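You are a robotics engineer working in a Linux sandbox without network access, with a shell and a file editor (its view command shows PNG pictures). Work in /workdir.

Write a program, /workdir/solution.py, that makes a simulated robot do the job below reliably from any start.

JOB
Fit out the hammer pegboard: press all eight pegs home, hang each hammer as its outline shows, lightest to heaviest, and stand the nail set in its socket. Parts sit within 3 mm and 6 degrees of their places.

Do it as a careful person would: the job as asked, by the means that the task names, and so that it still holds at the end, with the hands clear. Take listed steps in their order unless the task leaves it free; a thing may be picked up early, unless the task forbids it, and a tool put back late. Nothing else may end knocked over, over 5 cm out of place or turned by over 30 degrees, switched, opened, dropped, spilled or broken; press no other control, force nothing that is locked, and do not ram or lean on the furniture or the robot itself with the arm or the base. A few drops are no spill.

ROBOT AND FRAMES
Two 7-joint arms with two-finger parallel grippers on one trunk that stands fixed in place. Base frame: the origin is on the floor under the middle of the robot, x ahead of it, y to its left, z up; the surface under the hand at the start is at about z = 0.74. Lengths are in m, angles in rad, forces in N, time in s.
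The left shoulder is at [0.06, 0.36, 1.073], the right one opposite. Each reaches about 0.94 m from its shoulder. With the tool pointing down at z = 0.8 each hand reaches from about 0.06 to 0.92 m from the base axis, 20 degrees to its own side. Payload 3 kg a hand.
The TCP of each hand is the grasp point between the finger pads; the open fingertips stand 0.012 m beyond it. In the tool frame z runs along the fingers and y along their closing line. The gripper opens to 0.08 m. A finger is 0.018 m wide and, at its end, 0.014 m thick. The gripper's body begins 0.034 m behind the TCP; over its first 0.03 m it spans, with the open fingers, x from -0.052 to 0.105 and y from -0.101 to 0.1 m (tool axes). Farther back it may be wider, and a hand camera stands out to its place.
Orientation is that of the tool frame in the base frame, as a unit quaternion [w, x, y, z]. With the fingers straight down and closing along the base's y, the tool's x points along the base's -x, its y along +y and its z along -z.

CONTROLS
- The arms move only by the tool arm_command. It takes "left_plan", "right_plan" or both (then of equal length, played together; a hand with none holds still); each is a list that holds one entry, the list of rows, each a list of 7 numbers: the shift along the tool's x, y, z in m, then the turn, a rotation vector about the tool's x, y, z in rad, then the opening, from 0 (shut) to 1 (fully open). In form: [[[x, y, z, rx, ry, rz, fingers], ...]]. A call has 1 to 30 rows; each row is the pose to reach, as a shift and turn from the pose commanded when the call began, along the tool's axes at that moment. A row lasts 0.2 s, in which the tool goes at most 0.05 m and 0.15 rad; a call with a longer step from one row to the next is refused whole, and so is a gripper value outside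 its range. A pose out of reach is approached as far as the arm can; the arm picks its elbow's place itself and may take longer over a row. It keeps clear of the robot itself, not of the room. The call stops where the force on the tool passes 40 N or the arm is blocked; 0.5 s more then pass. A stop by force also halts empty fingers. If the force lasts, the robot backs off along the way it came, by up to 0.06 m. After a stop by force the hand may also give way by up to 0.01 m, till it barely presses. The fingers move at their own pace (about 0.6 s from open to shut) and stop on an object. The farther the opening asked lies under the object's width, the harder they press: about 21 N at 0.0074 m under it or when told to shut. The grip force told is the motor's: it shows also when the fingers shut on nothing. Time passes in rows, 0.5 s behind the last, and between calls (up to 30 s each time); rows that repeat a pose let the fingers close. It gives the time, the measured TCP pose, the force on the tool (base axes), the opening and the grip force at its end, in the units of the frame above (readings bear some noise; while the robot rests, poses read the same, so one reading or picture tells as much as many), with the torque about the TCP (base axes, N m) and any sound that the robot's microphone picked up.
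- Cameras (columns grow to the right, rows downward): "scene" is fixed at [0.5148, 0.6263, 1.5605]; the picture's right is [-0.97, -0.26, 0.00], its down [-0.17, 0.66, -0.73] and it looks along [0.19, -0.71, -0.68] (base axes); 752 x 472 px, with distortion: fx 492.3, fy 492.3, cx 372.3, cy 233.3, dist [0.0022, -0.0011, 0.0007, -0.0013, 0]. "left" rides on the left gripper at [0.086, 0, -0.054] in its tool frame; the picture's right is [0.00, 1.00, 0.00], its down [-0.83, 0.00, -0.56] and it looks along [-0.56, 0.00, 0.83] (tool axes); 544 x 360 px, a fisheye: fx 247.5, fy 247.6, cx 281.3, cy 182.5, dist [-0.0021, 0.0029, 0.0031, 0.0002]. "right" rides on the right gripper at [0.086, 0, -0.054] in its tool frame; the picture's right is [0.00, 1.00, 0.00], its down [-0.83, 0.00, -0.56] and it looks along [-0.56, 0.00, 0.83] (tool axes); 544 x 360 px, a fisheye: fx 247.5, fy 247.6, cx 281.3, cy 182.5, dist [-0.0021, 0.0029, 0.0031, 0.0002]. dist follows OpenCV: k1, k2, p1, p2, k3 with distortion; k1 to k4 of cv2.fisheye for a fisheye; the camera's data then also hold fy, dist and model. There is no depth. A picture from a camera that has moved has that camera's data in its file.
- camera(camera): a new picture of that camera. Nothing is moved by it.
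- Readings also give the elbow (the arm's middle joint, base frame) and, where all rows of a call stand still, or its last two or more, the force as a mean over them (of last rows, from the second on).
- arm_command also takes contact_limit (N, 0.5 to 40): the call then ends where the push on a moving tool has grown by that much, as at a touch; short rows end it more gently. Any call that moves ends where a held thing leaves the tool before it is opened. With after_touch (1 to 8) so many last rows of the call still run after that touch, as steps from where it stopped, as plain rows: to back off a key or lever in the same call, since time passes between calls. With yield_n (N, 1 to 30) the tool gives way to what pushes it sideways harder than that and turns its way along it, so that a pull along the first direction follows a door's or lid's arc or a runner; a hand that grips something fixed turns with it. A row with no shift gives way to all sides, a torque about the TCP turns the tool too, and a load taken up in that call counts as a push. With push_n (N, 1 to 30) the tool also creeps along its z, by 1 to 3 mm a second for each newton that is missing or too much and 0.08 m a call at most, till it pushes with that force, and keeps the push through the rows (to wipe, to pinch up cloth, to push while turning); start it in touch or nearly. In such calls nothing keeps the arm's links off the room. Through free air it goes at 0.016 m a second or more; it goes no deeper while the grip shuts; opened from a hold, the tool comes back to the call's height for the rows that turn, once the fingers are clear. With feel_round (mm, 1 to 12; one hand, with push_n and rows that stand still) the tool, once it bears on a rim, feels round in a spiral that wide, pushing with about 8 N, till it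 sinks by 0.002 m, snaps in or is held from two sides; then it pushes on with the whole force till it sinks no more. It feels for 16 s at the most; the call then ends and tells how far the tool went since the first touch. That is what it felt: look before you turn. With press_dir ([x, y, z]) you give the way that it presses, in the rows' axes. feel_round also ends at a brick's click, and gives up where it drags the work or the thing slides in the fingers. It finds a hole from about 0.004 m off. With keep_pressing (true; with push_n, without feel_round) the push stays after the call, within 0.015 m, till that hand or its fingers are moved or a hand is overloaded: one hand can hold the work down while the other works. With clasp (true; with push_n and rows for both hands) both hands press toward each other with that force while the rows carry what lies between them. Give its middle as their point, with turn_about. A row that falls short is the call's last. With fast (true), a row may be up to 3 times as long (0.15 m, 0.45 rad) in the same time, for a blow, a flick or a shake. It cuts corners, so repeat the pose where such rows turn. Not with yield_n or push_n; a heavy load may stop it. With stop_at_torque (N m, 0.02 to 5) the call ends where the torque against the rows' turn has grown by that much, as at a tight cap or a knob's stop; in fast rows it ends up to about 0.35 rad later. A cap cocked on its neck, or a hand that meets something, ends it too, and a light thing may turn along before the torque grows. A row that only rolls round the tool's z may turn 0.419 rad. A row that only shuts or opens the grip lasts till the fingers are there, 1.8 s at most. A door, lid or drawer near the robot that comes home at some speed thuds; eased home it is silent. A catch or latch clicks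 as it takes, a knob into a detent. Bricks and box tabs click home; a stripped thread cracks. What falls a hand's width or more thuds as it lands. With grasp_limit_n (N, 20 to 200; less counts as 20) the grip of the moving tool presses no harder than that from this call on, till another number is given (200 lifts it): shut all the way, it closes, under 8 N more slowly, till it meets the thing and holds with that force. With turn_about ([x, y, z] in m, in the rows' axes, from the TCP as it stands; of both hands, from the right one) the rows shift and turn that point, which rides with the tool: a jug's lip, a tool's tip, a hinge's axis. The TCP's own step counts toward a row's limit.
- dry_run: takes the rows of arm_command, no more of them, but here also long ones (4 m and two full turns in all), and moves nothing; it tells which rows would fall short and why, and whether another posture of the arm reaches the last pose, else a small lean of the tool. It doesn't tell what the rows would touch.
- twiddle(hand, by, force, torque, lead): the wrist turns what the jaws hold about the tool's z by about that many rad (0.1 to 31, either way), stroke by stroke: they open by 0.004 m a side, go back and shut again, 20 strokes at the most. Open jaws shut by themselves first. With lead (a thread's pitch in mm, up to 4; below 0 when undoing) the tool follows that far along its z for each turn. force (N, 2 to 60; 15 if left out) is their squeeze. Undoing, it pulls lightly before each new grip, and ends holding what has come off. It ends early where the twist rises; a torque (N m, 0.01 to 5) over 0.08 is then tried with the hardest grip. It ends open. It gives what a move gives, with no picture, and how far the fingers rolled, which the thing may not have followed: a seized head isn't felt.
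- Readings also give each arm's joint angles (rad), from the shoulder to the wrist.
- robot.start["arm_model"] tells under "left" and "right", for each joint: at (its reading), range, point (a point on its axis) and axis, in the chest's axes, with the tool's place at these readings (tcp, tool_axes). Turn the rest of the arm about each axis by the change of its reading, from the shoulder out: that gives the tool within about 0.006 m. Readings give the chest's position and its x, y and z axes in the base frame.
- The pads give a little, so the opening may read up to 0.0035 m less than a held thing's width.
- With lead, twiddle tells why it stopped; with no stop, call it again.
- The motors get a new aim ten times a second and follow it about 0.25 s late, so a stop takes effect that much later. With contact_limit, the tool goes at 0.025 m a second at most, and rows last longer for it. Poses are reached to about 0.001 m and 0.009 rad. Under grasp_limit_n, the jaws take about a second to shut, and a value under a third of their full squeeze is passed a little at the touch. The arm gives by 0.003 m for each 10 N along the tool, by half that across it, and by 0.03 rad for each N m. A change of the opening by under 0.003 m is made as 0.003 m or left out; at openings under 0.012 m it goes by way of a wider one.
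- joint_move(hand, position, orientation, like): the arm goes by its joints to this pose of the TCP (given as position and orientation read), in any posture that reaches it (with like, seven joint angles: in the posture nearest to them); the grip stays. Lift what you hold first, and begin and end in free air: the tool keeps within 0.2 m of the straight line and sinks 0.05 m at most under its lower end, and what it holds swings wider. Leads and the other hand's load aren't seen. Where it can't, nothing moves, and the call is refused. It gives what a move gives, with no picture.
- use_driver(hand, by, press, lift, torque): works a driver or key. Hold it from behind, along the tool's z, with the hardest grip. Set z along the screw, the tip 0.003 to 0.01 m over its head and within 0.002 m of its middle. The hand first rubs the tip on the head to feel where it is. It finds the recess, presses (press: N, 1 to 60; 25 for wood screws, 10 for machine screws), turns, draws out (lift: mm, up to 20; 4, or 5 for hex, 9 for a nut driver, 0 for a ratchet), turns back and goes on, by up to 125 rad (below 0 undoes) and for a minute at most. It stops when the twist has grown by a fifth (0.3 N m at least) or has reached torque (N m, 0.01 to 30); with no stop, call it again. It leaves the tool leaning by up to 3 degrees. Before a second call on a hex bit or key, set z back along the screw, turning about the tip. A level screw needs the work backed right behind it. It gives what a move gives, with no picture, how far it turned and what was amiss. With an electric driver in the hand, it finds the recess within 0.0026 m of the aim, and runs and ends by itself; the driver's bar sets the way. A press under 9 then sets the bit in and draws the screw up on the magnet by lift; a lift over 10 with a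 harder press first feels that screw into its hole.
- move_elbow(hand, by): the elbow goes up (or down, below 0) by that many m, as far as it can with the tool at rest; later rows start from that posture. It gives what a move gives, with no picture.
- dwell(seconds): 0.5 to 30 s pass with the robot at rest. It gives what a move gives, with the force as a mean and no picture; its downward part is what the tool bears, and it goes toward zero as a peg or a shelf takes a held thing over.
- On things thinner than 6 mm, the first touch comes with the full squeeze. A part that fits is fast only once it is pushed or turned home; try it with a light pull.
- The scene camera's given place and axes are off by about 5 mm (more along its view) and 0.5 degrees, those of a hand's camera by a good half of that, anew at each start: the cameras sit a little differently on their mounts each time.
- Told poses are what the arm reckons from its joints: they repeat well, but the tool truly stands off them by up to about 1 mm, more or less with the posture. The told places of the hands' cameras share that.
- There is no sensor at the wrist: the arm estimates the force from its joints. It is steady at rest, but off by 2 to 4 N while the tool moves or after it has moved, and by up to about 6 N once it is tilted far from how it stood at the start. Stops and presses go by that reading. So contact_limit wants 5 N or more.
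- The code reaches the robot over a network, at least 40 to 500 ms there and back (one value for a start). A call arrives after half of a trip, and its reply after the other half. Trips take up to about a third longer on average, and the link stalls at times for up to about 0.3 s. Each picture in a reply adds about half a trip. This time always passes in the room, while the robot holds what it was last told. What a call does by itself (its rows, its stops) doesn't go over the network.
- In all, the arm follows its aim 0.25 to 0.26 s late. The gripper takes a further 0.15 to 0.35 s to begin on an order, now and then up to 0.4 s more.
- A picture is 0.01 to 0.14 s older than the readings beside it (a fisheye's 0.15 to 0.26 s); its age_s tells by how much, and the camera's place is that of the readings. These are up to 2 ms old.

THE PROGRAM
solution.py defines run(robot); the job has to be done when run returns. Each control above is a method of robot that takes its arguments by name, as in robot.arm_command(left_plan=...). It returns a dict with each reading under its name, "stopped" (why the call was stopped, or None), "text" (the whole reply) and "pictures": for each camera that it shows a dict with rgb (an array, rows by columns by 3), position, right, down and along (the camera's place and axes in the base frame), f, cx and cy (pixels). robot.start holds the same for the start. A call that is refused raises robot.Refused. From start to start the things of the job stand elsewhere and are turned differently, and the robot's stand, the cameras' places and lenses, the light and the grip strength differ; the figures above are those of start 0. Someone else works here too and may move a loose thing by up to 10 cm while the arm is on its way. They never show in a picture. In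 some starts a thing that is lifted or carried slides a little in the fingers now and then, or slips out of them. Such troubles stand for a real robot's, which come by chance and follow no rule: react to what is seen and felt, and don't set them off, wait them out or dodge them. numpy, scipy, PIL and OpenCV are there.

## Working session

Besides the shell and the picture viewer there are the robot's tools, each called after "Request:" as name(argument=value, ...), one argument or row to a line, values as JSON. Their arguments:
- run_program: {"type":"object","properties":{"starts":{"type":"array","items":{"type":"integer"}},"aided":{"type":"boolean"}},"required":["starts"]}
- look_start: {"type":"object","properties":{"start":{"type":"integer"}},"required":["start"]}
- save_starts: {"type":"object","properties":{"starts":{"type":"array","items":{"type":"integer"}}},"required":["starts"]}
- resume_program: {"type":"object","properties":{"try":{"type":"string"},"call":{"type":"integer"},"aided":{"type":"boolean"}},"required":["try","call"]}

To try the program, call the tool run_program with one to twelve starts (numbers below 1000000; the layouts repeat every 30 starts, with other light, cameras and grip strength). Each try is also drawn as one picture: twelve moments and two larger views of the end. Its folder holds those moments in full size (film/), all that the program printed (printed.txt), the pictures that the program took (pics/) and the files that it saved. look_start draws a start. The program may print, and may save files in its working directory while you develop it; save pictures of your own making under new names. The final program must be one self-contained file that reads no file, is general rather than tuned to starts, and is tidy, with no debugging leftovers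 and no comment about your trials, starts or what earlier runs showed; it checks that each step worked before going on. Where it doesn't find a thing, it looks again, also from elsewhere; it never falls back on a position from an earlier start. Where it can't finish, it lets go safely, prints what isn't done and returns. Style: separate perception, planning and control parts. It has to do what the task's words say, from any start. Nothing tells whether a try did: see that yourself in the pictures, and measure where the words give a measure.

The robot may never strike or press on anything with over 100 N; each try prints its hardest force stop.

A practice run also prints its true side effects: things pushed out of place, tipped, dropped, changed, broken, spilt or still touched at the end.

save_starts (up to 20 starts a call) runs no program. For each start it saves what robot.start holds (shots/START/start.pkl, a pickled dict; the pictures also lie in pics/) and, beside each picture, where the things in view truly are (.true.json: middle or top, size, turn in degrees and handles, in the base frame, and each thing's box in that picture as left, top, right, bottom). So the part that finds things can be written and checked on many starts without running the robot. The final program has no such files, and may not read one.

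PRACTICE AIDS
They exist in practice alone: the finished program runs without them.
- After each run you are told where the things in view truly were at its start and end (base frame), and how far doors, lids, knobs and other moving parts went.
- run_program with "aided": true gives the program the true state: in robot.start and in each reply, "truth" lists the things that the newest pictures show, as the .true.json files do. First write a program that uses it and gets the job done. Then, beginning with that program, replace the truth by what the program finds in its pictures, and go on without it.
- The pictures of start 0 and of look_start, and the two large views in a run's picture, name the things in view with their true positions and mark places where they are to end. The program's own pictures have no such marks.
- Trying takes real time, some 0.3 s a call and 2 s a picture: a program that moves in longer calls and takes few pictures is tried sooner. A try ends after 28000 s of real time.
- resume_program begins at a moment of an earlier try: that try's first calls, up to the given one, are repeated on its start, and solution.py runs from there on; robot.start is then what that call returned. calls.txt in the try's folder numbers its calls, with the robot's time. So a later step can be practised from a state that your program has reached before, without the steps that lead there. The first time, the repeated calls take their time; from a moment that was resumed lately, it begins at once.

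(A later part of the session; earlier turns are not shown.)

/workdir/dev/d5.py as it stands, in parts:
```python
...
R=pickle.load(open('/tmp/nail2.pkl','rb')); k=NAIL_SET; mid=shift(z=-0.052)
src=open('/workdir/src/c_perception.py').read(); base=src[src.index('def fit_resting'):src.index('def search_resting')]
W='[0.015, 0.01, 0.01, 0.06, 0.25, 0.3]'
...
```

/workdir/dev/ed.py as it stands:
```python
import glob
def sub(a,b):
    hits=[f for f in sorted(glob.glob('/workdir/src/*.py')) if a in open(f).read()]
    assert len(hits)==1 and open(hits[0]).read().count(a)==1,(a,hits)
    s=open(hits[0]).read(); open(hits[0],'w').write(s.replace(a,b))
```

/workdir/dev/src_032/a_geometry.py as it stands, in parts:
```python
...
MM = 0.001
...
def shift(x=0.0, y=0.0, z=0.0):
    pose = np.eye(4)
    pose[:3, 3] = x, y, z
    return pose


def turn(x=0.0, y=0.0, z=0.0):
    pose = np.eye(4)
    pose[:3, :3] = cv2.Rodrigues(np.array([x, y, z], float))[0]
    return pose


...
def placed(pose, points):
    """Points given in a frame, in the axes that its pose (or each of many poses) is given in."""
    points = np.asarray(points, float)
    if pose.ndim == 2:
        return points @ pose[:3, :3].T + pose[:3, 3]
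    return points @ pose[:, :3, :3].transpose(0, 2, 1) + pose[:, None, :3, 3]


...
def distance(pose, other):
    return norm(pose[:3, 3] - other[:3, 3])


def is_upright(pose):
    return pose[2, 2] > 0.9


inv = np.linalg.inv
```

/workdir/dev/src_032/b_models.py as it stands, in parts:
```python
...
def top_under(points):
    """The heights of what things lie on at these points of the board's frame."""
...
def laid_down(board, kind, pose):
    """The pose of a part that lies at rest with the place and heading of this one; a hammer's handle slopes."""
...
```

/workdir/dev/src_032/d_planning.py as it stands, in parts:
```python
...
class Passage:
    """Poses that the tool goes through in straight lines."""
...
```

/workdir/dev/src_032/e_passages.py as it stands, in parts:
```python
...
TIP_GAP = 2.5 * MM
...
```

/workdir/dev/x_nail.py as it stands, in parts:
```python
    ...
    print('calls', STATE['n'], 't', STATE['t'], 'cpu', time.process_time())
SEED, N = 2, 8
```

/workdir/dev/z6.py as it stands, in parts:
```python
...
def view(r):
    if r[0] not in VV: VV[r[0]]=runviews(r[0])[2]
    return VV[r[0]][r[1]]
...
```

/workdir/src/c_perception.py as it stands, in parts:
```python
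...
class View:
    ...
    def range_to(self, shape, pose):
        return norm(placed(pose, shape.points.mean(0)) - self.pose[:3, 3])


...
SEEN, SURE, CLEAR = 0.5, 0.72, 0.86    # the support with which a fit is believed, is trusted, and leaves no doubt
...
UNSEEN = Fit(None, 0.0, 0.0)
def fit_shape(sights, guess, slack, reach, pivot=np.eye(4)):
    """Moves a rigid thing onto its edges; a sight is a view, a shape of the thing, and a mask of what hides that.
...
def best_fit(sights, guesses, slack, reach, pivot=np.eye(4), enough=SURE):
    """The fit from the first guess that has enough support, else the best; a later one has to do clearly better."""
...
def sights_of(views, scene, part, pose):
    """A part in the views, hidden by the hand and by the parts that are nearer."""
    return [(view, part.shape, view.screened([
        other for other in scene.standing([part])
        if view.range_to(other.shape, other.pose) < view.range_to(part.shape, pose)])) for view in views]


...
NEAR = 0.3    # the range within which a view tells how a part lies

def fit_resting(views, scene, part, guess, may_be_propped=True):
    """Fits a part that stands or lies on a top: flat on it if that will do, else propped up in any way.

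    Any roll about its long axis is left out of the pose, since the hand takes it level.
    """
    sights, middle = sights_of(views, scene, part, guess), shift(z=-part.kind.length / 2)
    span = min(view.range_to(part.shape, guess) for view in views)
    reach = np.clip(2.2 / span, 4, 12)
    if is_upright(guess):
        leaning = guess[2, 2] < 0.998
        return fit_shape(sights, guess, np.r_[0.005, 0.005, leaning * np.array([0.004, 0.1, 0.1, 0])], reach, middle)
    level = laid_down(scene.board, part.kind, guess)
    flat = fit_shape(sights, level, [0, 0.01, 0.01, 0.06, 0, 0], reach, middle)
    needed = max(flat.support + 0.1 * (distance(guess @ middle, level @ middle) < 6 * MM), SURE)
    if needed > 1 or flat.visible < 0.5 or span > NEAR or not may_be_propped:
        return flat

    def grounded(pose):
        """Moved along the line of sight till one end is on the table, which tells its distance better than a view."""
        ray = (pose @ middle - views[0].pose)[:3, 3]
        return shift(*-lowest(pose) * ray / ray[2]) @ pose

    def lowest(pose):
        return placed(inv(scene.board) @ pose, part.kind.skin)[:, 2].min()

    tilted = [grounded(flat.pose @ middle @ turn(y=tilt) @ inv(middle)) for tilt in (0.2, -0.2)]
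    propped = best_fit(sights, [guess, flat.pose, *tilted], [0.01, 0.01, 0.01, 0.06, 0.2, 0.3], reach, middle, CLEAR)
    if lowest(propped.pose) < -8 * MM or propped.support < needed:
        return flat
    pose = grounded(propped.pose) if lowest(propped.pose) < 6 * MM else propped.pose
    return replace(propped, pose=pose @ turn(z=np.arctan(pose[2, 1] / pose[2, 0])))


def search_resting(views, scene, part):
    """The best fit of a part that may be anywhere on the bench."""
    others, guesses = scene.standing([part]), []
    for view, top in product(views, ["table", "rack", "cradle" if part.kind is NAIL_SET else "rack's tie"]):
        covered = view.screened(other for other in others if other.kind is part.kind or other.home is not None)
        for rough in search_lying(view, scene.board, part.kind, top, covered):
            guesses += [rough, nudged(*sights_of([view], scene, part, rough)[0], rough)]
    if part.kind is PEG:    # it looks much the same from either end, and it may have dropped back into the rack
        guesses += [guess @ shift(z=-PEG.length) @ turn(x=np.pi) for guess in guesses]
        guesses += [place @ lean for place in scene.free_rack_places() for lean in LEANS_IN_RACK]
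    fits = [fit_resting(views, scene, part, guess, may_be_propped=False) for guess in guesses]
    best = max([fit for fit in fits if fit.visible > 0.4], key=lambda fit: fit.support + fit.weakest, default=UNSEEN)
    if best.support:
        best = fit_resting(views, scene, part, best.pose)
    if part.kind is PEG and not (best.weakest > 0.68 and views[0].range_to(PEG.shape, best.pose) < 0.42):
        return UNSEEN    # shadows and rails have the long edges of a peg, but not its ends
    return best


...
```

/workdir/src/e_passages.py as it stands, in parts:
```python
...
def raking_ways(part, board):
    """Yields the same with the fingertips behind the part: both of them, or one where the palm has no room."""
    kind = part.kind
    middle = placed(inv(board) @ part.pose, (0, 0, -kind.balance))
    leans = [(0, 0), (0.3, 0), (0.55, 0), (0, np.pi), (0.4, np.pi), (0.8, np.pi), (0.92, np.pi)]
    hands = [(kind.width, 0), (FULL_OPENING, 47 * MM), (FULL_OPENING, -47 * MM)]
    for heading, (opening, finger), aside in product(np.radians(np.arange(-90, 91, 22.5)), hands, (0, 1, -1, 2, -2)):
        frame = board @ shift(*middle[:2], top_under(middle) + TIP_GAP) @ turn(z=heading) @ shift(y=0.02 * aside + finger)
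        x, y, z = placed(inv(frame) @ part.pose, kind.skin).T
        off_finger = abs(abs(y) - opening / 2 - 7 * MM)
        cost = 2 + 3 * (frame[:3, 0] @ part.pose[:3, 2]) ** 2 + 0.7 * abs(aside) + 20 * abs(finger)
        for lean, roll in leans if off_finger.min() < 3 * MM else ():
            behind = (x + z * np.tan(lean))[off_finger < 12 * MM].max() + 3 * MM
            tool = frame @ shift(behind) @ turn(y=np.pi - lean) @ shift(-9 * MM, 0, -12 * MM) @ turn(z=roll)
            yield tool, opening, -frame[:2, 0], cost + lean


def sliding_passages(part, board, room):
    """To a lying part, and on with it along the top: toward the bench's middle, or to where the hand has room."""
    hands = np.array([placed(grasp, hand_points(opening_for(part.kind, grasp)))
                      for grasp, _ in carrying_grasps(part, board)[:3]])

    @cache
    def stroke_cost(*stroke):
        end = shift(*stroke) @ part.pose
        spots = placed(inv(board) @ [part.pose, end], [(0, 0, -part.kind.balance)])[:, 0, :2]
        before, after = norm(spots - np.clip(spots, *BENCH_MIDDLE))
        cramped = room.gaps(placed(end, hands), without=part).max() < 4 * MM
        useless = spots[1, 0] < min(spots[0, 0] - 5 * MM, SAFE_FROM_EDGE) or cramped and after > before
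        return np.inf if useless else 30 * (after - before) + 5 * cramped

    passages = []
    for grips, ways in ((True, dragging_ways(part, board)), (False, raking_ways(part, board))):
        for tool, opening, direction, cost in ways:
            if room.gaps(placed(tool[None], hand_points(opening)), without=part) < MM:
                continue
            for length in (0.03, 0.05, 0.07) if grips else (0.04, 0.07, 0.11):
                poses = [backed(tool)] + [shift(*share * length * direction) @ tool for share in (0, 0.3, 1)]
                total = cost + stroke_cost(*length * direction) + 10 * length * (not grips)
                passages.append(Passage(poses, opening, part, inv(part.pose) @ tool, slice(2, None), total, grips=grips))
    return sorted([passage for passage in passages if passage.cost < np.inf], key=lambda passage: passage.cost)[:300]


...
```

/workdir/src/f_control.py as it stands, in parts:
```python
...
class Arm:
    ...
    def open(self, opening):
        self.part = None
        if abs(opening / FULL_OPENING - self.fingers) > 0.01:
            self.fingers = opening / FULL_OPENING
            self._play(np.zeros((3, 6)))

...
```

```bash
cd /workdir && python3 - <<'E'
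exec(open('/workdir/dev/ed.py').read())
s=open('/workdir/src/c_perception.py').read()
a=s.index('def fit_resting'); b=s.index('def search_resting')
sub(s[a:b],'''def fit_resting(views, scene, part, guess, may_be_propped=True):
    """Fits a part that stands or lies on a top: flat on it, unless it was propped up before or clearly is now."""
    sights, middle = sights_of(views, scene, part, guess), shift(z=-part.kind.length / 2)
    span = min(view.range_to(part.shape, guess) for view in views)
    reach = np.clip(2.2 / span, 4, 12)
    if is_upright(guess):
        leaning = guess[2, 2] < 0.998
        return fit_shape(sights, guess, np.r_[0.005, 0.005, leaning * np.array([0.004, 0.1, 0.1, 0])], reach, middle)
    level = laid_down(scene.board, part.kind, guess)
    flat = fit_shape(sights, level, [0, 0.01, 0.01, 0.06, 0, 0], reach, middle)
    needed = max(flat.support + 0.1 * (distance(guess @ middle, level @ middle) < 6 * MM), SURE)
    if needed > 1 or flat.visible < 0.5 or span > NEAR or not may_be_propped:
        return flat
    propped = fit_propped(sights, scene.board, part.kind, guess, flat.pose, reach)
    return flat if propped.support < needed else propped


def fit_propped(sights, board, kind, guess, flat, reach):
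    """Fits a part that leans on something. Any roll about its long axis is left out, since the hand takes it level."""
    middle, camera = shift(z=-kind.length / 2), sights[0][0].pose

    def lowest(pose):
        return placed(inv(board) @ pose, kind.skin)[:, 2].min()

    def grounded(pose):
        """Moved along the line of sight till one end is on the table, which tells its distance better than a view."""
        ray = (pose @ middle - camera)[:3, 3]
        return shift(*-lowest(pose) * ray / ray[2]) @ pose

    tilted = [grounded(flat @ middle @ turn(y=tilt) @ inv(middle)) for tilt in (0.2, -0.2)]
    fit = best_fit(sights, [guess, flat, *tilted], [0.01, 0.01, 0.01, 0.06, 0.2, 0.3], reach, middle, CLEAR)
    if lowest(fit.pose) < -8 * MM:
        return UNSEEN
    pose = grounded(fit.pose) if lowest(fit.pose) < 6 * MM else fit.pose
    return replace(fit, pose=pose @ turn(z=np.arctan(pose[2, 1] / pose[2, 0])))


''')
sub('''        frame = board @ shift(*middle[:2], top_under(middle) + TIP_GAP) @ turn(z=heading) @ shift(y=0.02 * aside + finger)
''','''        frame = under @ turn(z=heading) @ shift(y=0.02 * aside + finger)
''')
sub('''    leans = [(0, 0), (0.3, 0),''','''    under = board @ shift(*middle[:2], top_under(middle) + TIP_GAP)
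    leans = [(0, 0), (0.3, 0),''')
sub('''                total = cost + stroke_cost(*length * direction) + 10 * length * (not grips)
                passages.append(Passage(poses, opening, part, inv(part.pose) @ tool, slice(2, None), total, grips=grips))
''','''                grasp, extra = inv(part.pose) @ tool, stroke_cost(*length * direction) + 10 * length * (not grips)
                passages.append(Passage(poses, opening, part, grasp, slice(2, None), cost + extra, grips=grips))
''')
E
awk 'length>120{print FILENAME":"FNR": "$0}' src/*.py; dev/mk.sh
```

```text
2016 solution.py
```

Request:
run_program(
  starts=[64254,65275,66296,67317,68338,69359,70380,71401,72422,73443,74464,75496],
)

```text
start 64254: the program ran to its end; ended at 924 s after 453 calls; force stops 0; side effects: none; picture: runs/033_start64254/film.png
truly, at the start (base frame, m): yellow tack hammer middle [0.707, -0.161, 0.748], turned -95.0 degrees; green curved claw hammer middle [0.723, -0.278, 0.751], turned -91.0 degrees; black straight claw hammer middle [0.755, 0.263, 0.752], turned -99.0 degrees; white cross peen hammer middle [0.711, 0.089, 0.753], turned -90.0 degrees; nail set middle [0.734, -0.384, 0.756], turned -90.0 degrees; hammer peg middle [0.672, 0.009, 0.782], turned -90.0 degrees; hammer peg middle [0.672, -0.039, 0.782], turned -90.0 degrees; hammer peg middle [0.714, 0.009, 0.782], turned -90.0 degrees; hammer peg middle [0.714, -0.039, 0.782], turned -90.0 degrees; hammer peg middle [0.756, 0.009, 0.782], turned -90.0 degrees; hammer peg middle [0.756, -0.039, 0.782], turned -90.0 degrees; hammer peg middle [0.798, 0.009, 0.782], turned -90.0 degrees; hammer peg middle [0.798, -0.039, 0.782], turned -90.0 degrees; worn face middle [0.633, -0.5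, 0.757], turned -90.0 degrees
truly, at the end (base frame, m): yellow tack hammer middle [0.907, 0.189, 0.917], turned -90.0 degrees; green curved claw hammer middle [0.904, 0.071, 0.905], turned -90.0 degrees; black straight claw hammer middle [0.903, -0.071, 0.9], turned -90.0 degrees; white cross peen hammer middle [0.901, -0.194, 0.909], turned -90.0 degrees; nail set middle [0.889, -0.26, 0.877], turned -89.0 degrees; hammer peg middle [0.898, 0.164, 1.008], turned 90.0 degrees; hammer peg middle [0.898, 0.206, 1.008], turned -90.0 degrees; hammer peg middle [0.898, 0.095, 1.006], turned 90.0 degrees; hammer peg middle [0.898, 0.048, 1.001], turned 88.0 degrees; hammer peg middle [0.898, -0.092, 1.007], turned 91.0 degrees; hammer peg middle [0.898, -0.044, 1.0], turned 90.0 degrees; hammer peg middle [0.898, -0.215, 0.991], turned 1.0 degrees; hammer peg middle [0.898, -0.169, 0.991], turned -85.0 degrees
#453 Done: the pegs, the hammers and the nail set are home. 
#453 calls 453 t 923.7 cpu 102.029055546

start 65275: the program ran to its end; ended at 863 s after 433 calls; force stops 0; side effects: none; picture: runs/033_start65275/film.png
truly, at the start (base frame, m): yellow tack hammer middle [0.685, -0.232, 0.748], turned -92.0 degrees; green curved claw hammer middle [0.71, -0.35, 0.751], turned -92.0 degrees; black straight claw hammer middle [0.705, 0.21, 0.752], turned -85.0 degrees; white cross peen hammer middle [0.713, 0.054, 0.753], turned -81.0 degrees; nail set middle [0.684, -0.434, 0.756], turned -90.0 degrees; hammer peg middle [0.622, -0.041, 0.782], turned -90.0 degrees; hammer peg middle [0.622, -0.089, 0.782], turned -90.0 degrees; hammer peg middle [0.664, -0.041, 0.782], turned -90.0 degrees; hammer peg middle [0.664, -0.089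, 0.782], turned -90.0 degrees; hammer peg middle [0.706, -0.041, 0.782], turned -90.0 degrees; hammer peg middle [0.706, -0.089, 0.782], turned -90.0 degrees; hammer peg middle [0.748, -0.041, 0.782], turned -90.0 degrees; hammer peg middle [0.748, -0.089, 0.782], turned -90.0 degrees
truly, at the end (base frame, m): yellow tack hammer middle [0.856, 0.139, 0.917], turned -90.0 degrees; green curved claw hammer middle [0.854, 0.021, 0.905], turned -90.0 degrees; black straight claw hammer middle [0.853, -0.121, 0.901], turned -90.0 degrees; white cross peen hammer middle [0.851, -0.244, 0.909], turned -90.0 degrees; nail set middle [0.839, -0.308, 0.877], turned -89.0 degrees; hammer peg middle [0.848, 0.156, 1.008], turned 90.0 degrees; hammer peg middle [0.848, 0.114, 1.008], turned 32.0 degrees; hammer peg middle [0.848, 0.045, 1.006], turned 88.0 degrees; hammer peg middle [0.848, -0.001, 1.001], turned 90.0 degrees; hammer peg middle [0.848, -0.094, 1.001], turned 87.0 degrees; hammer peg middle [0.848, -0.142, 1.007], turned 91.0 degrees; hammer peg middle [0.848, -0.265, 0.991], turned -88.0 degrees; hammer peg middle [0.848, -0.219, 0.991], turned -90.0 degrees
#433 Done: the pegs, the hammers and the nail set are home. 
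#433 calls 433 t 863.0 cpu 107.282048647

start 66296: the program ran to its end; ended at 1004 s after 457 calls; force stops 0; side effects: none; picture: runs/033_start66296/film.png
truly, at the start (base frame, m): yellow tack hammer middle [0.688, -0.207, 0.748], turned -97.0 degrees; green curved claw hammer middle [0.693, -0.335, 0.751], turned -90.0 degrees; black straight claw hammer middle [0.72, 0.23, 0.752], turned -94.0 degrees; white cross peen hammer middle [0.743, 0.059, 0.753], turned -98.0 degrees; nail set middle [0.684, -0.434, 0.756], turned -90.0 degrees; hammer peg middle [0.622, -0.041, 0.782], turned -90.0 degrees; hammer peg middle [0.622, -0.089, 0.782], turned -90.0 degrees; hammer peg middle [0.664, -0.041, 0.782], turned -90.0 degrees; hammer peg middle [0.664, -0.089, 0.782], turned -90.0 degrees; hammer peg middle [0.706, -0.041, 0.782], turned -90.0 degrees; hammer peg middle [0.706, -0.089, 0.782], turned -90.0 degrees; hammer peg middle [0.748, -0.041, 0.782], turned -90.0 degrees; hammer peg middle [0.748, -0.089, 0.782], turned -90.0 degrees
truly, at the end (base frame, m): yellow tack hammer middle [0.856, 0.14, 0.917], turned -89.0 degrees; green curved claw hammer middle [0.854, 0.021, 0.905], turned -90.0 degrees; black straight claw hammer middle [0.853, -0.121, 0.901], turned -90.0 degrees; white cross peen hammer middle [0.851, -0.244, 0.909], turned -90.0 degrees; nail set middle [0.839, -0.309, 0.877], turned -89.0 degrees; hammer peg middle [0.848, 0.156, 1.008], turned 90.0 degrees; hammer peg middle [0.848, 0.113, 1.008], turned -85.0 degrees; hammer peg middle [0.848, 0.045, 1.006], turned 90.0 degrees; hammer peg middle [0.848, -0.002, 1.001], turned 89.0 degrees; hammer peg middle [0.848, -0.093, 1.001], turned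 88.0 degrees; hammer peg middle [0.848, -0.142, 1.007], turned 91.0 degrees; hammer peg middle [0.848, -0.265, 0.991], turned -88.0 degrees; hammer peg middle [0.848, -0.219, 0.991], turned -90.0 degrees
#457 Done: the pegs, the hammers and the nail set are home. 
#457 calls 457 t 1003.5 cpu 109.350650018

start 67317: the program ran to its end; ended at 866 s after 393 calls; force stops 0; side effects: none; picture: runs/033_start67317/film.png
truly, at the start (base frame, m): yellow tack hammer middle [0.663, -0.15, 0.748], turned -110.0 degrees; green curved claw hammer middle [0.687, -0.305, 0.751], turned -90.0 degrees; black straight claw hammer middle [0.72, 0.269, 0.752], turned -94.0 degrees; white cross peen hammer middle [0.658, 0.116, 0.753], turned -80.0 degrees; nail set middle [0.684, -0.384, 0.756], turned -90.0 degrees; hammer peg middle [0.622, 0.009, 0.782], turned -90.0 degrees; hammer peg middle [0.622, -0.039, 0.782], turned -90.0 degrees; hammer peg middle [0.664, 0.009, 0.782], turned -90.0 degrees; hammer peg middle [0.664, -0.039, 0.782], turned -90.0 degrees; hammer peg middle [0.706, 0.009, 0.782], turned -90.0 degrees; hammer peg middle [0.706, -0.039, 0.782], turned -90.0 degrees; hammer peg middle [0.748, 0.009, 0.782], turned -90.0 degrees; hammer peg middle [0.748, -0.039, 0.782], turned -90.0 degrees
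truly, at the end (base frame, m): yellow tack hammer middle [0.856, 0.188, 0.917], turned -90.0 degrees; green curved claw hammer middle [0.854, 0.071, 0.905], turned -90.0 degrees; black straight claw hammer middle [0.853, -0.071, 0.901], turned -90.0 degrees; white cross peen hammer middle [0.85, -0.195, 0.909], turned -89.0 degrees; nail set middle [0.84, -0.258, 0.877], turned -89.0 degrees; hammer peg middle [0.848, 0.164, 1.008], turned 90.0 degrees; hammer peg middle [0.848, 0.206, 1.008], turned -90.0 degrees; hammer peg middle [0.848, 0.096, 1.006], turned 90.0 degrees; hammer peg middle [0.848, 0.049, 1.001], turned 89.0 degrees; hammer peg middle [0.848, -0.043, 1.001], turned 89.0 degrees; hammer peg middle [0.848, -0.092, 1.007], turned 25.0 degrees; hammer peg middle [0.848, -0.215, 0.991], turned -88.0 degrees; hammer peg middle [0.848, -0.169, 0.991], turned -90.0 degrees
#393 Done: the pegs, the hammers and the nail set are home. 
#393 calls 393 t 865.4 cpu 92.477570617

start 68338: the program ran to its end; ended at 845 s after 427 calls; force stops 0; side effects: none; picture: runs/033_start68338/film.png
truly, at the start (base frame, m): yellow tack hammer middle [0.686, -0.143, 0.748], turned -86.0 degrees; green curved claw hammer middle [0.72, -0.261, 0.751], turned -91.0 degrees; black straight claw hammer middle [0.689, 0.275, 0.752], turned -89.0 degrees; white cross peen hammer middle [0.723, 0.122, 0.753], turned -100.0 degrees; nail set middle [0.684, -0.384, 0.756], turned -90.0 degrees; hammer peg middle [0.622, 0.009, 0.782], turned -90.0 degrees; hammer peg middle [0.622, -0.039, 0.782], turned -90.0 degrees; hammer peg middle [0.664, 0.009, 0.782], turned -90.0 degrees; hammer peg middle [0.664, -0.039, 0.782], turned -90.0 degrees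; hammer peg middle [0.706, 0.009, 0.782], turned -90.0 degrees; hammer peg middle [0.706, -0.039, 0.782], turned -90.0 degrees; hammer peg middle [0.748, 0.009, 0.782], turned -90.0 degrees; hammer peg middle [0.748, -0.039, 0.782], turned -90.0 degrees
truly, at the end (base frame, m): yellow tack hammer middle [0.856, 0.189, 0.917], turned -90.0 degrees; green curved claw hammer middle [0.854, 0.071, 0.905], turned -90.0 degrees; black straight claw hammer middle [0.854, -0.071, 0.901], turned -89.0 degrees; white cross peen hammer middle [0.85, -0.194, 0.909], turned -89.0 degrees; nail set middle [0.84, -0.258, 0.877], turned -90.0 degrees; hammer peg middle [0.848, 0.164, 1.008], turned 90.0 degrees; hammer peg middle [0.848, 0.206, 1.008], turned -90.0 degrees; hammer peg middle [0.848, 0.095, 1.006], turned 90.0 degrees; hammer peg middle [0.848, 0.048, 1.001], turned 90.0 degrees; hammer peg middle [0.848, -0.044, 1.001], turned 90.0 degrees; hammer peg middle [0.848, -0.093, 1.007], turned 22.0 degrees; hammer peg middle [0.848, -0.215, 0.991], turned -88.0 degrees; hammer peg middle [0.848, -0.169, 0.991], turned -90.0 degrees
#427 Done: the pegs, the hammers and the nail set are home. 
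#427 calls 427 t 845.1 cpu 105.031336937

start 69359: the program ran to its end; ended at 823 s after 410 calls; force stops 0; side effects: none; picture: runs/033_start69359/film.png
truly, at the start (base frame, m): yellow tack hammer middle [0.692, -0.161, 0.748], turned -81.0 degrees; green curved claw hammer middle [0.657, -0.299, 0.751], turned -90.0 degrees; black straight claw hammer middle [0.685, 0.259, 0.752], turned -91.0 degrees; white cross peen hammer middle [0.703, 0.107, 0.753], turned -96.0 degrees; nail set middle [0.684, -0.384, 0.756], turned -90.0 degrees; hammer peg middle [0.622, 0.009, 0.782], turned -90.0 degrees; hammer peg middle [0.622, -0.039, 0.782], turned -90.0 degrees; hammer peg middle [0.664, 0.009, 0.782], turned -90.0 degrees; hammer peg middle [0.664, -0.039, 0.782], turned -90.0 degrees; hammer peg middle [0.706, 0.009, 0.782], turned -90.0 degrees; hammer peg middle [0.706, -0.039, 0.782], turned -90.0 degrees; hammer peg middle [0.748, 0.009, 0.782], turned -90.0 degrees; hammer peg middle [0.748, -0.039, 0.782], turned -90.0 degrees
truly, at the end (base frame, m): yellow tack hammer middle [0.856, 0.188, 0.917], turned -90.0 degrees; green curved claw hammer middle [0.854, 0.071, 0.905], turned -90.0 degrees; black straight claw hammer middle [0.854, -0.071, 0.901], turned -89.0 degrees; white cross peen hammer middle [0.851, -0.194, 0.909], turned -89.0 degrees; nail set middle [0.84, -0.259, 0.877], turned -89.0 degrees; hammer peg middle [0.848, 0.164, 1.008], turned 91.0 degrees; hammer peg middle [0.848, 0.206, 1.008], turned -90.0 degrees; hammer peg middle [0.848, 0.095, 1.006], turned 90.0 degrees; hammer peg middle [0.848, 0.048, 1.001], turned 90.0 degrees; hammer peg middle [0.848, -0.044, 1.001], turned 90.0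 degrees; hammer peg middle [0.848, -0.093, 1.007], turned 61.0 degrees; hammer peg middle [0.848, -0.215, 0.991], turned -89.0 degrees; hammer peg middle [0.848, -0.169, 0.991], turned -90.0 degrees
#410 Done: the pegs, the hammers and the nail set are home. 
#410 calls 410 t 822.6 cpu 93.879547435

start 70380: the program ran to its end; ended at 986 s after 463 calls; force stops 0; side effects: none; picture: runs/033_start70380/film.png
truly, at the start (base frame, m): yellow tack hammer middle [0.656, -0.193, 0.748], turned -102.0 degrees; green curved claw hammer middle [0.729, -0.333, 0.751], turned -87.0 degrees; black straight claw hammer middle [0.695, 0.205, 0.752], turned -90.0 degrees; white cross peen hammer middle [0.75, 0.038, 0.753], turned -85.0 degrees; nail set middle [0.684, -0.434, 0.756], turned -90.0 degrees; hammer peg middle [0.622, -0.041, 0.782], turned -90.0 degrees; hammer peg middle [0.622, -0.089, 0.782], turned -90.0 degrees; hammer peg middle [0.664, -0.041, 0.782], turned -90.0 degrees; hammer peg middle [0.664, -0.089, 0.782], turned -90.0 degrees; hammer peg middle [0.706, -0.041, 0.782], turned -90.0 degrees; hammer peg middle [0.706, -0.089, 0.782], turned -90.0 degrees; hammer peg middle [0.748, -0.041, 0.782], turned -90.0 degrees; hammer peg middle [0.748, -0.089, 0.782], turned -90.0 degrees
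truly, at the end (base frame, m): yellow tack hammer middle [0.855, 0.139, 0.917], turned -90.0 degrees; green curved claw hammer middle [0.854, 0.021, 0.905], turned -90.0 degrees; black straight claw hammer middle [0.853, -0.121, 0.9], turned -90.0 degrees; white cross peen hammer middle [0.851, -0.244, 0.909], turned -90.0 degrees; nail set middle [0.839, -0.309, 0.877], turned -90.0 degrees; hammer peg middle [0.848, 0.156, 1.008], turned 90.0 degrees; hammer peg middle [0.848, 0.114, 1.008], turned -151.0 degrees; hammer peg middle [0.848, 0.045, 1.006], turned 88.0 degrees; hammer peg middle [0.848, -0.002, 1.001], turned 90.0 degrees; hammer peg middle [0.848, -0.093, 1.0], turned 85.0 degrees; hammer peg middle [0.848, -0.142, 1.007], turned 92.0 degrees; hammer peg middle [0.848, -0.265, 0.991], turned -88.0 degrees; hammer peg middle [0.848, -0.219, 0.991], turned -90.0 degrees
#463 Done: the pegs, the hammers and the nail set are home. 
#463 calls 463 t 986.0 cpu 141.012407606

start 71401: the program ran to its end; ended at 860 s after 427 calls; force stops 0; side effects: none; picture: runs/033_start71401/film.png
truly, at the start (base frame, m): yellow tack hammer middle [0.663, -0.177, 0.748], turned -100.0 degrees; green curved claw hammer middle [0.706, -0.318, 0.751], turned -96.0 degrees; black straight claw hammer middle [0.675, 0.218, 0.752], turned -79.0 degrees; white cross peen hammer middle [0.705, 0.043, 0.753], turned -102.0 degrees; nail set middle [0.684, -0.434, 0.756], turned -90.0 degrees; hammer peg middle [0.622, -0.041, 0.782], turned -90.0 degrees; hammer peg middle [0.622, -0.089, 0.782], turned -90.0 degrees; hammer peg middle [0.664, -0.041, 0.782], turned -90.0 degrees; hammer peg middle [0.664, -0.089, 0.782], turned -90.0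 degrees; hammer peg middle [0.706, -0.041, 0.782], turned -90.0 degrees; hammer peg middle [0.706, -0.089, 0.782], turned -90.0 degrees; hammer peg middle [0.748, -0.041, 0.782], turned -90.0 degrees; hammer peg middle [0.748, -0.089, 0.782], turned -90.0 degrees
truly, at the end (base frame, m): yellow tack hammer middle [0.856, 0.138, 0.917], turned -90.0 degrees; green curved claw hammer middle [0.853, 0.021, 0.905], turned -90.0 degrees; black straight claw hammer middle [0.853, -0.122, 0.9], turned -90.0 degrees; white cross peen hammer middle [0.851, -0.245, 0.909], turned -90.0 degrees; nail set middle [0.839, -0.309, 0.877], turned -90.0 degrees; hammer peg middle [0.848, 0.156, 1.008], turned 90.0 degrees; hammer peg middle [0.848, 0.114, 1.008], turned 83.0 degrees; hammer peg middle [0.848, 0.045, 1.006], turned 90.0 degrees; hammer peg middle [0.848, -0.002, 1.001], turned 89.0 degrees; hammer peg middle [0.848, -0.094, 1.0], turned -84.0 degrees; hammer peg middle [0.848, -0.142, 1.007], turned 90.0 degrees; hammer peg middle [0.848, -0.265, 0.991], turned -88.0 degrees; hammer peg middle [0.848, -0.219, 0.991], turned -90.0 degrees
#427 Done: the pegs, the hammers and the nail set are home. 
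#427 calls 427 t 859.9 cpu 98.80267518

start 72422: the program ran to its end; ended at 908 s after 406 calls; force stops 0; side effects: none; picture: runs/033_start72422/film.png
truly, at the start (base frame, m): yellow tack hammer middle [0.679, -0.157, 0.748], turned -93.0 degrees; green curved claw hammer middle [0.727, -0.294, 0.751], turned -87.0 degrees; black straight claw hammer middle [0.682, 0.272, 0.752], turned -79.0 degrees; white cross peen hammer middle [0.704, 0.111, 0.753], turned -86.0 degrees; nail set middle [0.684, -0.384, 0.756], turned -90.0 degrees; hammer peg middle [0.622, 0.009, 0.782], turned -90.0 degrees; hammer peg middle [0.622, -0.039, 0.782], turned -90.0 degrees; hammer peg middle [0.664, 0.009, 0.782], turned -90.0 degrees; hammer peg middle [0.664, -0.039, 0.782], turned -90.0 degrees; hammer peg middle [0.706, 0.009, 0.782], turned -90.0 degrees; hammer peg middle [0.706, -0.039, 0.782], turned -90.0 degrees; hammer peg middle [0.748, 0.009, 0.782], turned -90.0 degrees; hammer peg middle [0.748, -0.039, 0.782], turned -90.0 degrees
truly, at the end (base frame, m): yellow tack hammer middle [0.856, 0.189, 0.917], turned -90.0 degrees; green curved claw hammer middle [0.854, 0.071, 0.905], turned -90.0 degrees; black straight claw hammer middle [0.852, -0.071, 0.901], turned -90.0 degrees; white cross peen hammer middle [0.851, -0.194, 0.909], turned -90.0 degrees; nail set middle [0.839, -0.26, 0.877], turned -90.0 degrees; hammer peg middle [0.848, 0.164, 1.008], turned 90.0 degrees; hammer peg middle [0.848, 0.206, 1.008], turned -90.0 degrees; hammer peg middle [0.848, 0.095, 1.006], turned 90.0 degrees; hammer peg middle [0.848, 0.048, 1.001], turned 89.0 degrees; hammer peg middle [0.848, -0.044, 1.001], turned 90.0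 degrees; hammer peg middle [0.848, -0.093, 1.007], turned 22.0 degrees; hammer peg middle [0.848, -0.215, 0.991], turned -88.0 degrees; hammer peg middle [0.848, -0.169, 0.991], turned -90.0 degrees
#406 Done: the pegs, the hammers and the nail set are home. 
#406 calls 406 t 907.4 cpu 96.880241163

start 73443: the program ran to its end; ended at 881 s after 405 calls; force stops 0; side effects: none; picture: runs/033_start73443/film.png
truly, at the start (base frame, m): yellow tack hammer middle [0.665, -0.128, 0.748], turned -97.0 degrees; green curved claw hammer middle [0.704, -0.27, 0.751], turned -94.0 degrees; black straight claw hammer middle [0.674, 0.234, 0.752], turned -94.0 degrees; white cross peen hammer middle [0.655, 0.098, 0.753], turned -88.0 degrees; nail set middle [0.684, -0.384, 0.756], turned -90.0 degrees; hammer peg middle [0.622, 0.009, 0.782], turned -90.0 degrees; hammer peg middle [0.622, -0.039, 0.782], turned -90.0 degrees; hammer peg middle [0.664, 0.009, 0.782], turned -90.0 degrees; hammer peg middle [0.664, -0.039, 0.782], turned -90.0 degrees; hammer peg middle [0.706, 0.009, 0.782], turned -90.0 degrees; hammer peg middle [0.706, -0.039, 0.782], turned -90.0 degrees; hammer peg middle [0.748, 0.009, 0.782], turned -90.0 degrees; hammer peg middle [0.748, -0.039, 0.782], turned -90.0 degrees
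truly, at the end (base frame, m): yellow tack hammer middle [0.856, 0.189, 0.917], turned -90.0 degrees; green curved claw hammer middle [0.853, 0.071, 0.905], turned -91.0 degrees; black straight claw hammer middle [0.853, -0.071, 0.901], turned -90.0 degrees; white cross peen hammer middle [0.851, -0.194, 0.909], turned -90.0 degrees; nail set middle [0.84, -0.258, 0.877], turned -90.0 degrees; hammer peg middle [0.848, 0.164, 1.008], turned 90.0 degrees; hammer peg middle [0.848, 0.206, 1.008], turned -90.0 degrees; hammer peg middle [0.848, 0.095, 1.006], turned 90.0 degrees; hammer peg middle [0.848, 0.049, 1.001], turned 89.0 degrees; hammer peg middle [0.848, -0.044, 1.0], turned 89.0 degrees; hammer peg middle [0.848, -0.092, 1.007], turned 52.0 degrees; hammer peg middle [0.848, -0.215, 0.991], turned -88.0 degrees; hammer peg middle [0.848, -0.169, 0.991], turned -90.0 degrees
#405 Done: the pegs, the hammers and the nail set are home. 
#405 calls 405 t 881.0 cpu 90.033262084

start 74464: the program ran to its end; ended at 946 s after 439 calls; force stops 0; side effects: none; picture: runs/033_start74464/film.png
truly, at the start (base frame, m): yellow tack hammer middle [0.662, -0.077, 0.748], turned -100.0 degrees; green curved claw hammer middle [0.703, -0.244, 0.751], turned -86.0 degrees; black straight claw hammer middle [0.679, 0.333, 0.752], turned -91.0 degrees; white cross peen hammer middle [0.744, 0.167, 0.753], turned -100.0 degrees; nail set middle [0.684, -0.334, 0.756], turned -90.0 degrees; hammer peg middle [0.622, 0.059, 0.782], turned -90.0 degrees; hammer peg middle [0.622, 0.011, 0.782], turned -90.0 degrees; hammer peg middle [0.664, 0.059, 0.782], turned -90.0 degrees; hammer peg middle [0.664, 0.011, 0.782], turned -90.0 degrees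; hammer peg middle [0.706, 0.059, 0.782], turned -90.0 degrees; hammer peg middle [0.706, 0.011, 0.782], turned -90.0 degrees; hammer peg middle [0.748, 0.059, 0.782], turned -90.0 degrees; hammer peg middle [0.748, 0.011, 0.782], turned -90.0 degrees
truly, at the end (base frame, m): yellow tack hammer middle [0.857, 0.239, 0.917], turned -90.0 degrees; green curved claw hammer middle [0.855, 0.121, 0.904], turned -90.0 degrees; black straight claw hammer middle [0.853, -0.021, 0.9], turned -89.0 degrees; white cross peen hammer middle [0.851, -0.144, 0.909], turned -89.0 degrees; nail set middle [0.839, -0.21, 0.877], turned -90.0 degrees; hammer peg middle [0.848, -0.165, 0.991], turned -90.0 degrees; hammer peg middle [0.848, -0.119, 0.991], turned 92.0 degrees; hammer peg middle [0.848, 0.007, 1.0], turned 92.0 degrees; hammer peg middle [0.848, -0.042, 1.007], turned 90.0 degrees; hammer peg middle [0.848, 0.145, 1.006], turned 90.0 degrees; hammer peg middle [0.848, 0.099, 1.001], turned 89.0 degrees; hammer peg middle [0.848, 0.256, 1.008], turned 169.0 degrees; hammer peg middle [0.848, 0.214, 1.008], turned 91.0 degrees
#439 Done: the pegs, the hammers and the nail set are home. 
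#439 calls 439 t 946.1 cpu 119.312624201

start 75496: the program ran to its end; ended at 929 s after 431 calls; force stops 0; side effects: none; picture: runs/033_start75496/film.png
truly, at the start (base frame, m): yellow tack hammer middle [0.758, -0.036, 0.748], turned -87.0 degrees; green curved claw hammer middle [0.753, -0.182, 0.751], turned -82.0 degrees; black straight claw hammer middle [0.744, 0.344, 0.752], turned -90.0 degrees; white cross peen hammer middle [0.731, 0.2, 0.753], turned -85.0 degrees; nail set middle [0.734, -0.284, 0.756], turned -90.0 degrees; hammer peg middle [0.672, 0.109, 0.782], turned -90.0 degrees; hammer peg middle [0.672, 0.061, 0.782], turned -90.0 degrees; hammer peg middle [0.714, 0.109, 0.782], turned -90.0 degrees; hammer peg middle [0.714, 0.061, 0.782], turned -90.0 degrees; hammer peg middle [0.756, 0.109, 0.782], turned -90.0 degrees; hammer peg middle [0.756, 0.061, 0.782], turned -90.0 degrees; hammer peg middle [0.798, 0.109, 0.782], turned -90.0 degrees; hammer peg middle [0.798, 0.061, 0.782], turned -90.0 degrees
truly, at the end (base frame, m): yellow tack hammer middle [0.906, 0.288, 0.917], turned -89.0 degrees; green curved claw hammer middle [0.904, 0.171, 0.904], turned -91.0 degrees; black straight claw hammer middle [0.903, 0.029, 0.901], turned -90.0 degrees; white cross peen hammer middle [0.901, -0.096, 0.909], turned -89.0 degrees; nail set middle [0.89, -0.158, 0.877], turned -89.0 degrees; hammer peg middle [0.898, -0.069, 0.991], turned -159.0 degrees; hammer peg middle [0.898, -0.115, 0.991], turned 91.0 degrees; hammer peg middle [0.898, 0.056, 1.001], turned -37.0 degrees; hammer peg middle [0.898, 0.008, 1.007], turned 91.0 degrees; hammer peg middle [0.898, 0.149, 1.001], turned 90.0 degrees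; hammer peg middle [0.898, 0.195, 1.005], turned -90.0 degrees; hammer peg middle [0.898, 0.306, 1.008], turned -91.0 degrees; hammer peg middle [0.898, 0.264, 1.008], turned 90.0 degrees
#431 Done: the pegs, the hammers and the nail set are home. 
#431 calls 431 t 928.8 cpu 112.014568826
```

```bash
cd /workdir && cp -r src dev/src_033 && sed -i 's/^SEED, N = 2, 8/SEED, N = 3, 8/' dev/x_nail.py && cat src/[a-z]_*.py dev/hook.py dev/x_nail.py > solution.py; tail -3 dev/x_slip.py; head -3 dev/x_drop.py
```

```text
    print('calls', STATE['n'], 't', STATE['t'], 'cpu', time.process_time())
SEED = 1
DROPS = lambda rng: {k: [1] for k in rng.choice(['yellow', 'green', 'black', 'white'], 2, replace=False)}

def run(robot):
    STATE['truth'] = robot.start.get('truth'); spy = Spy(robot)
```

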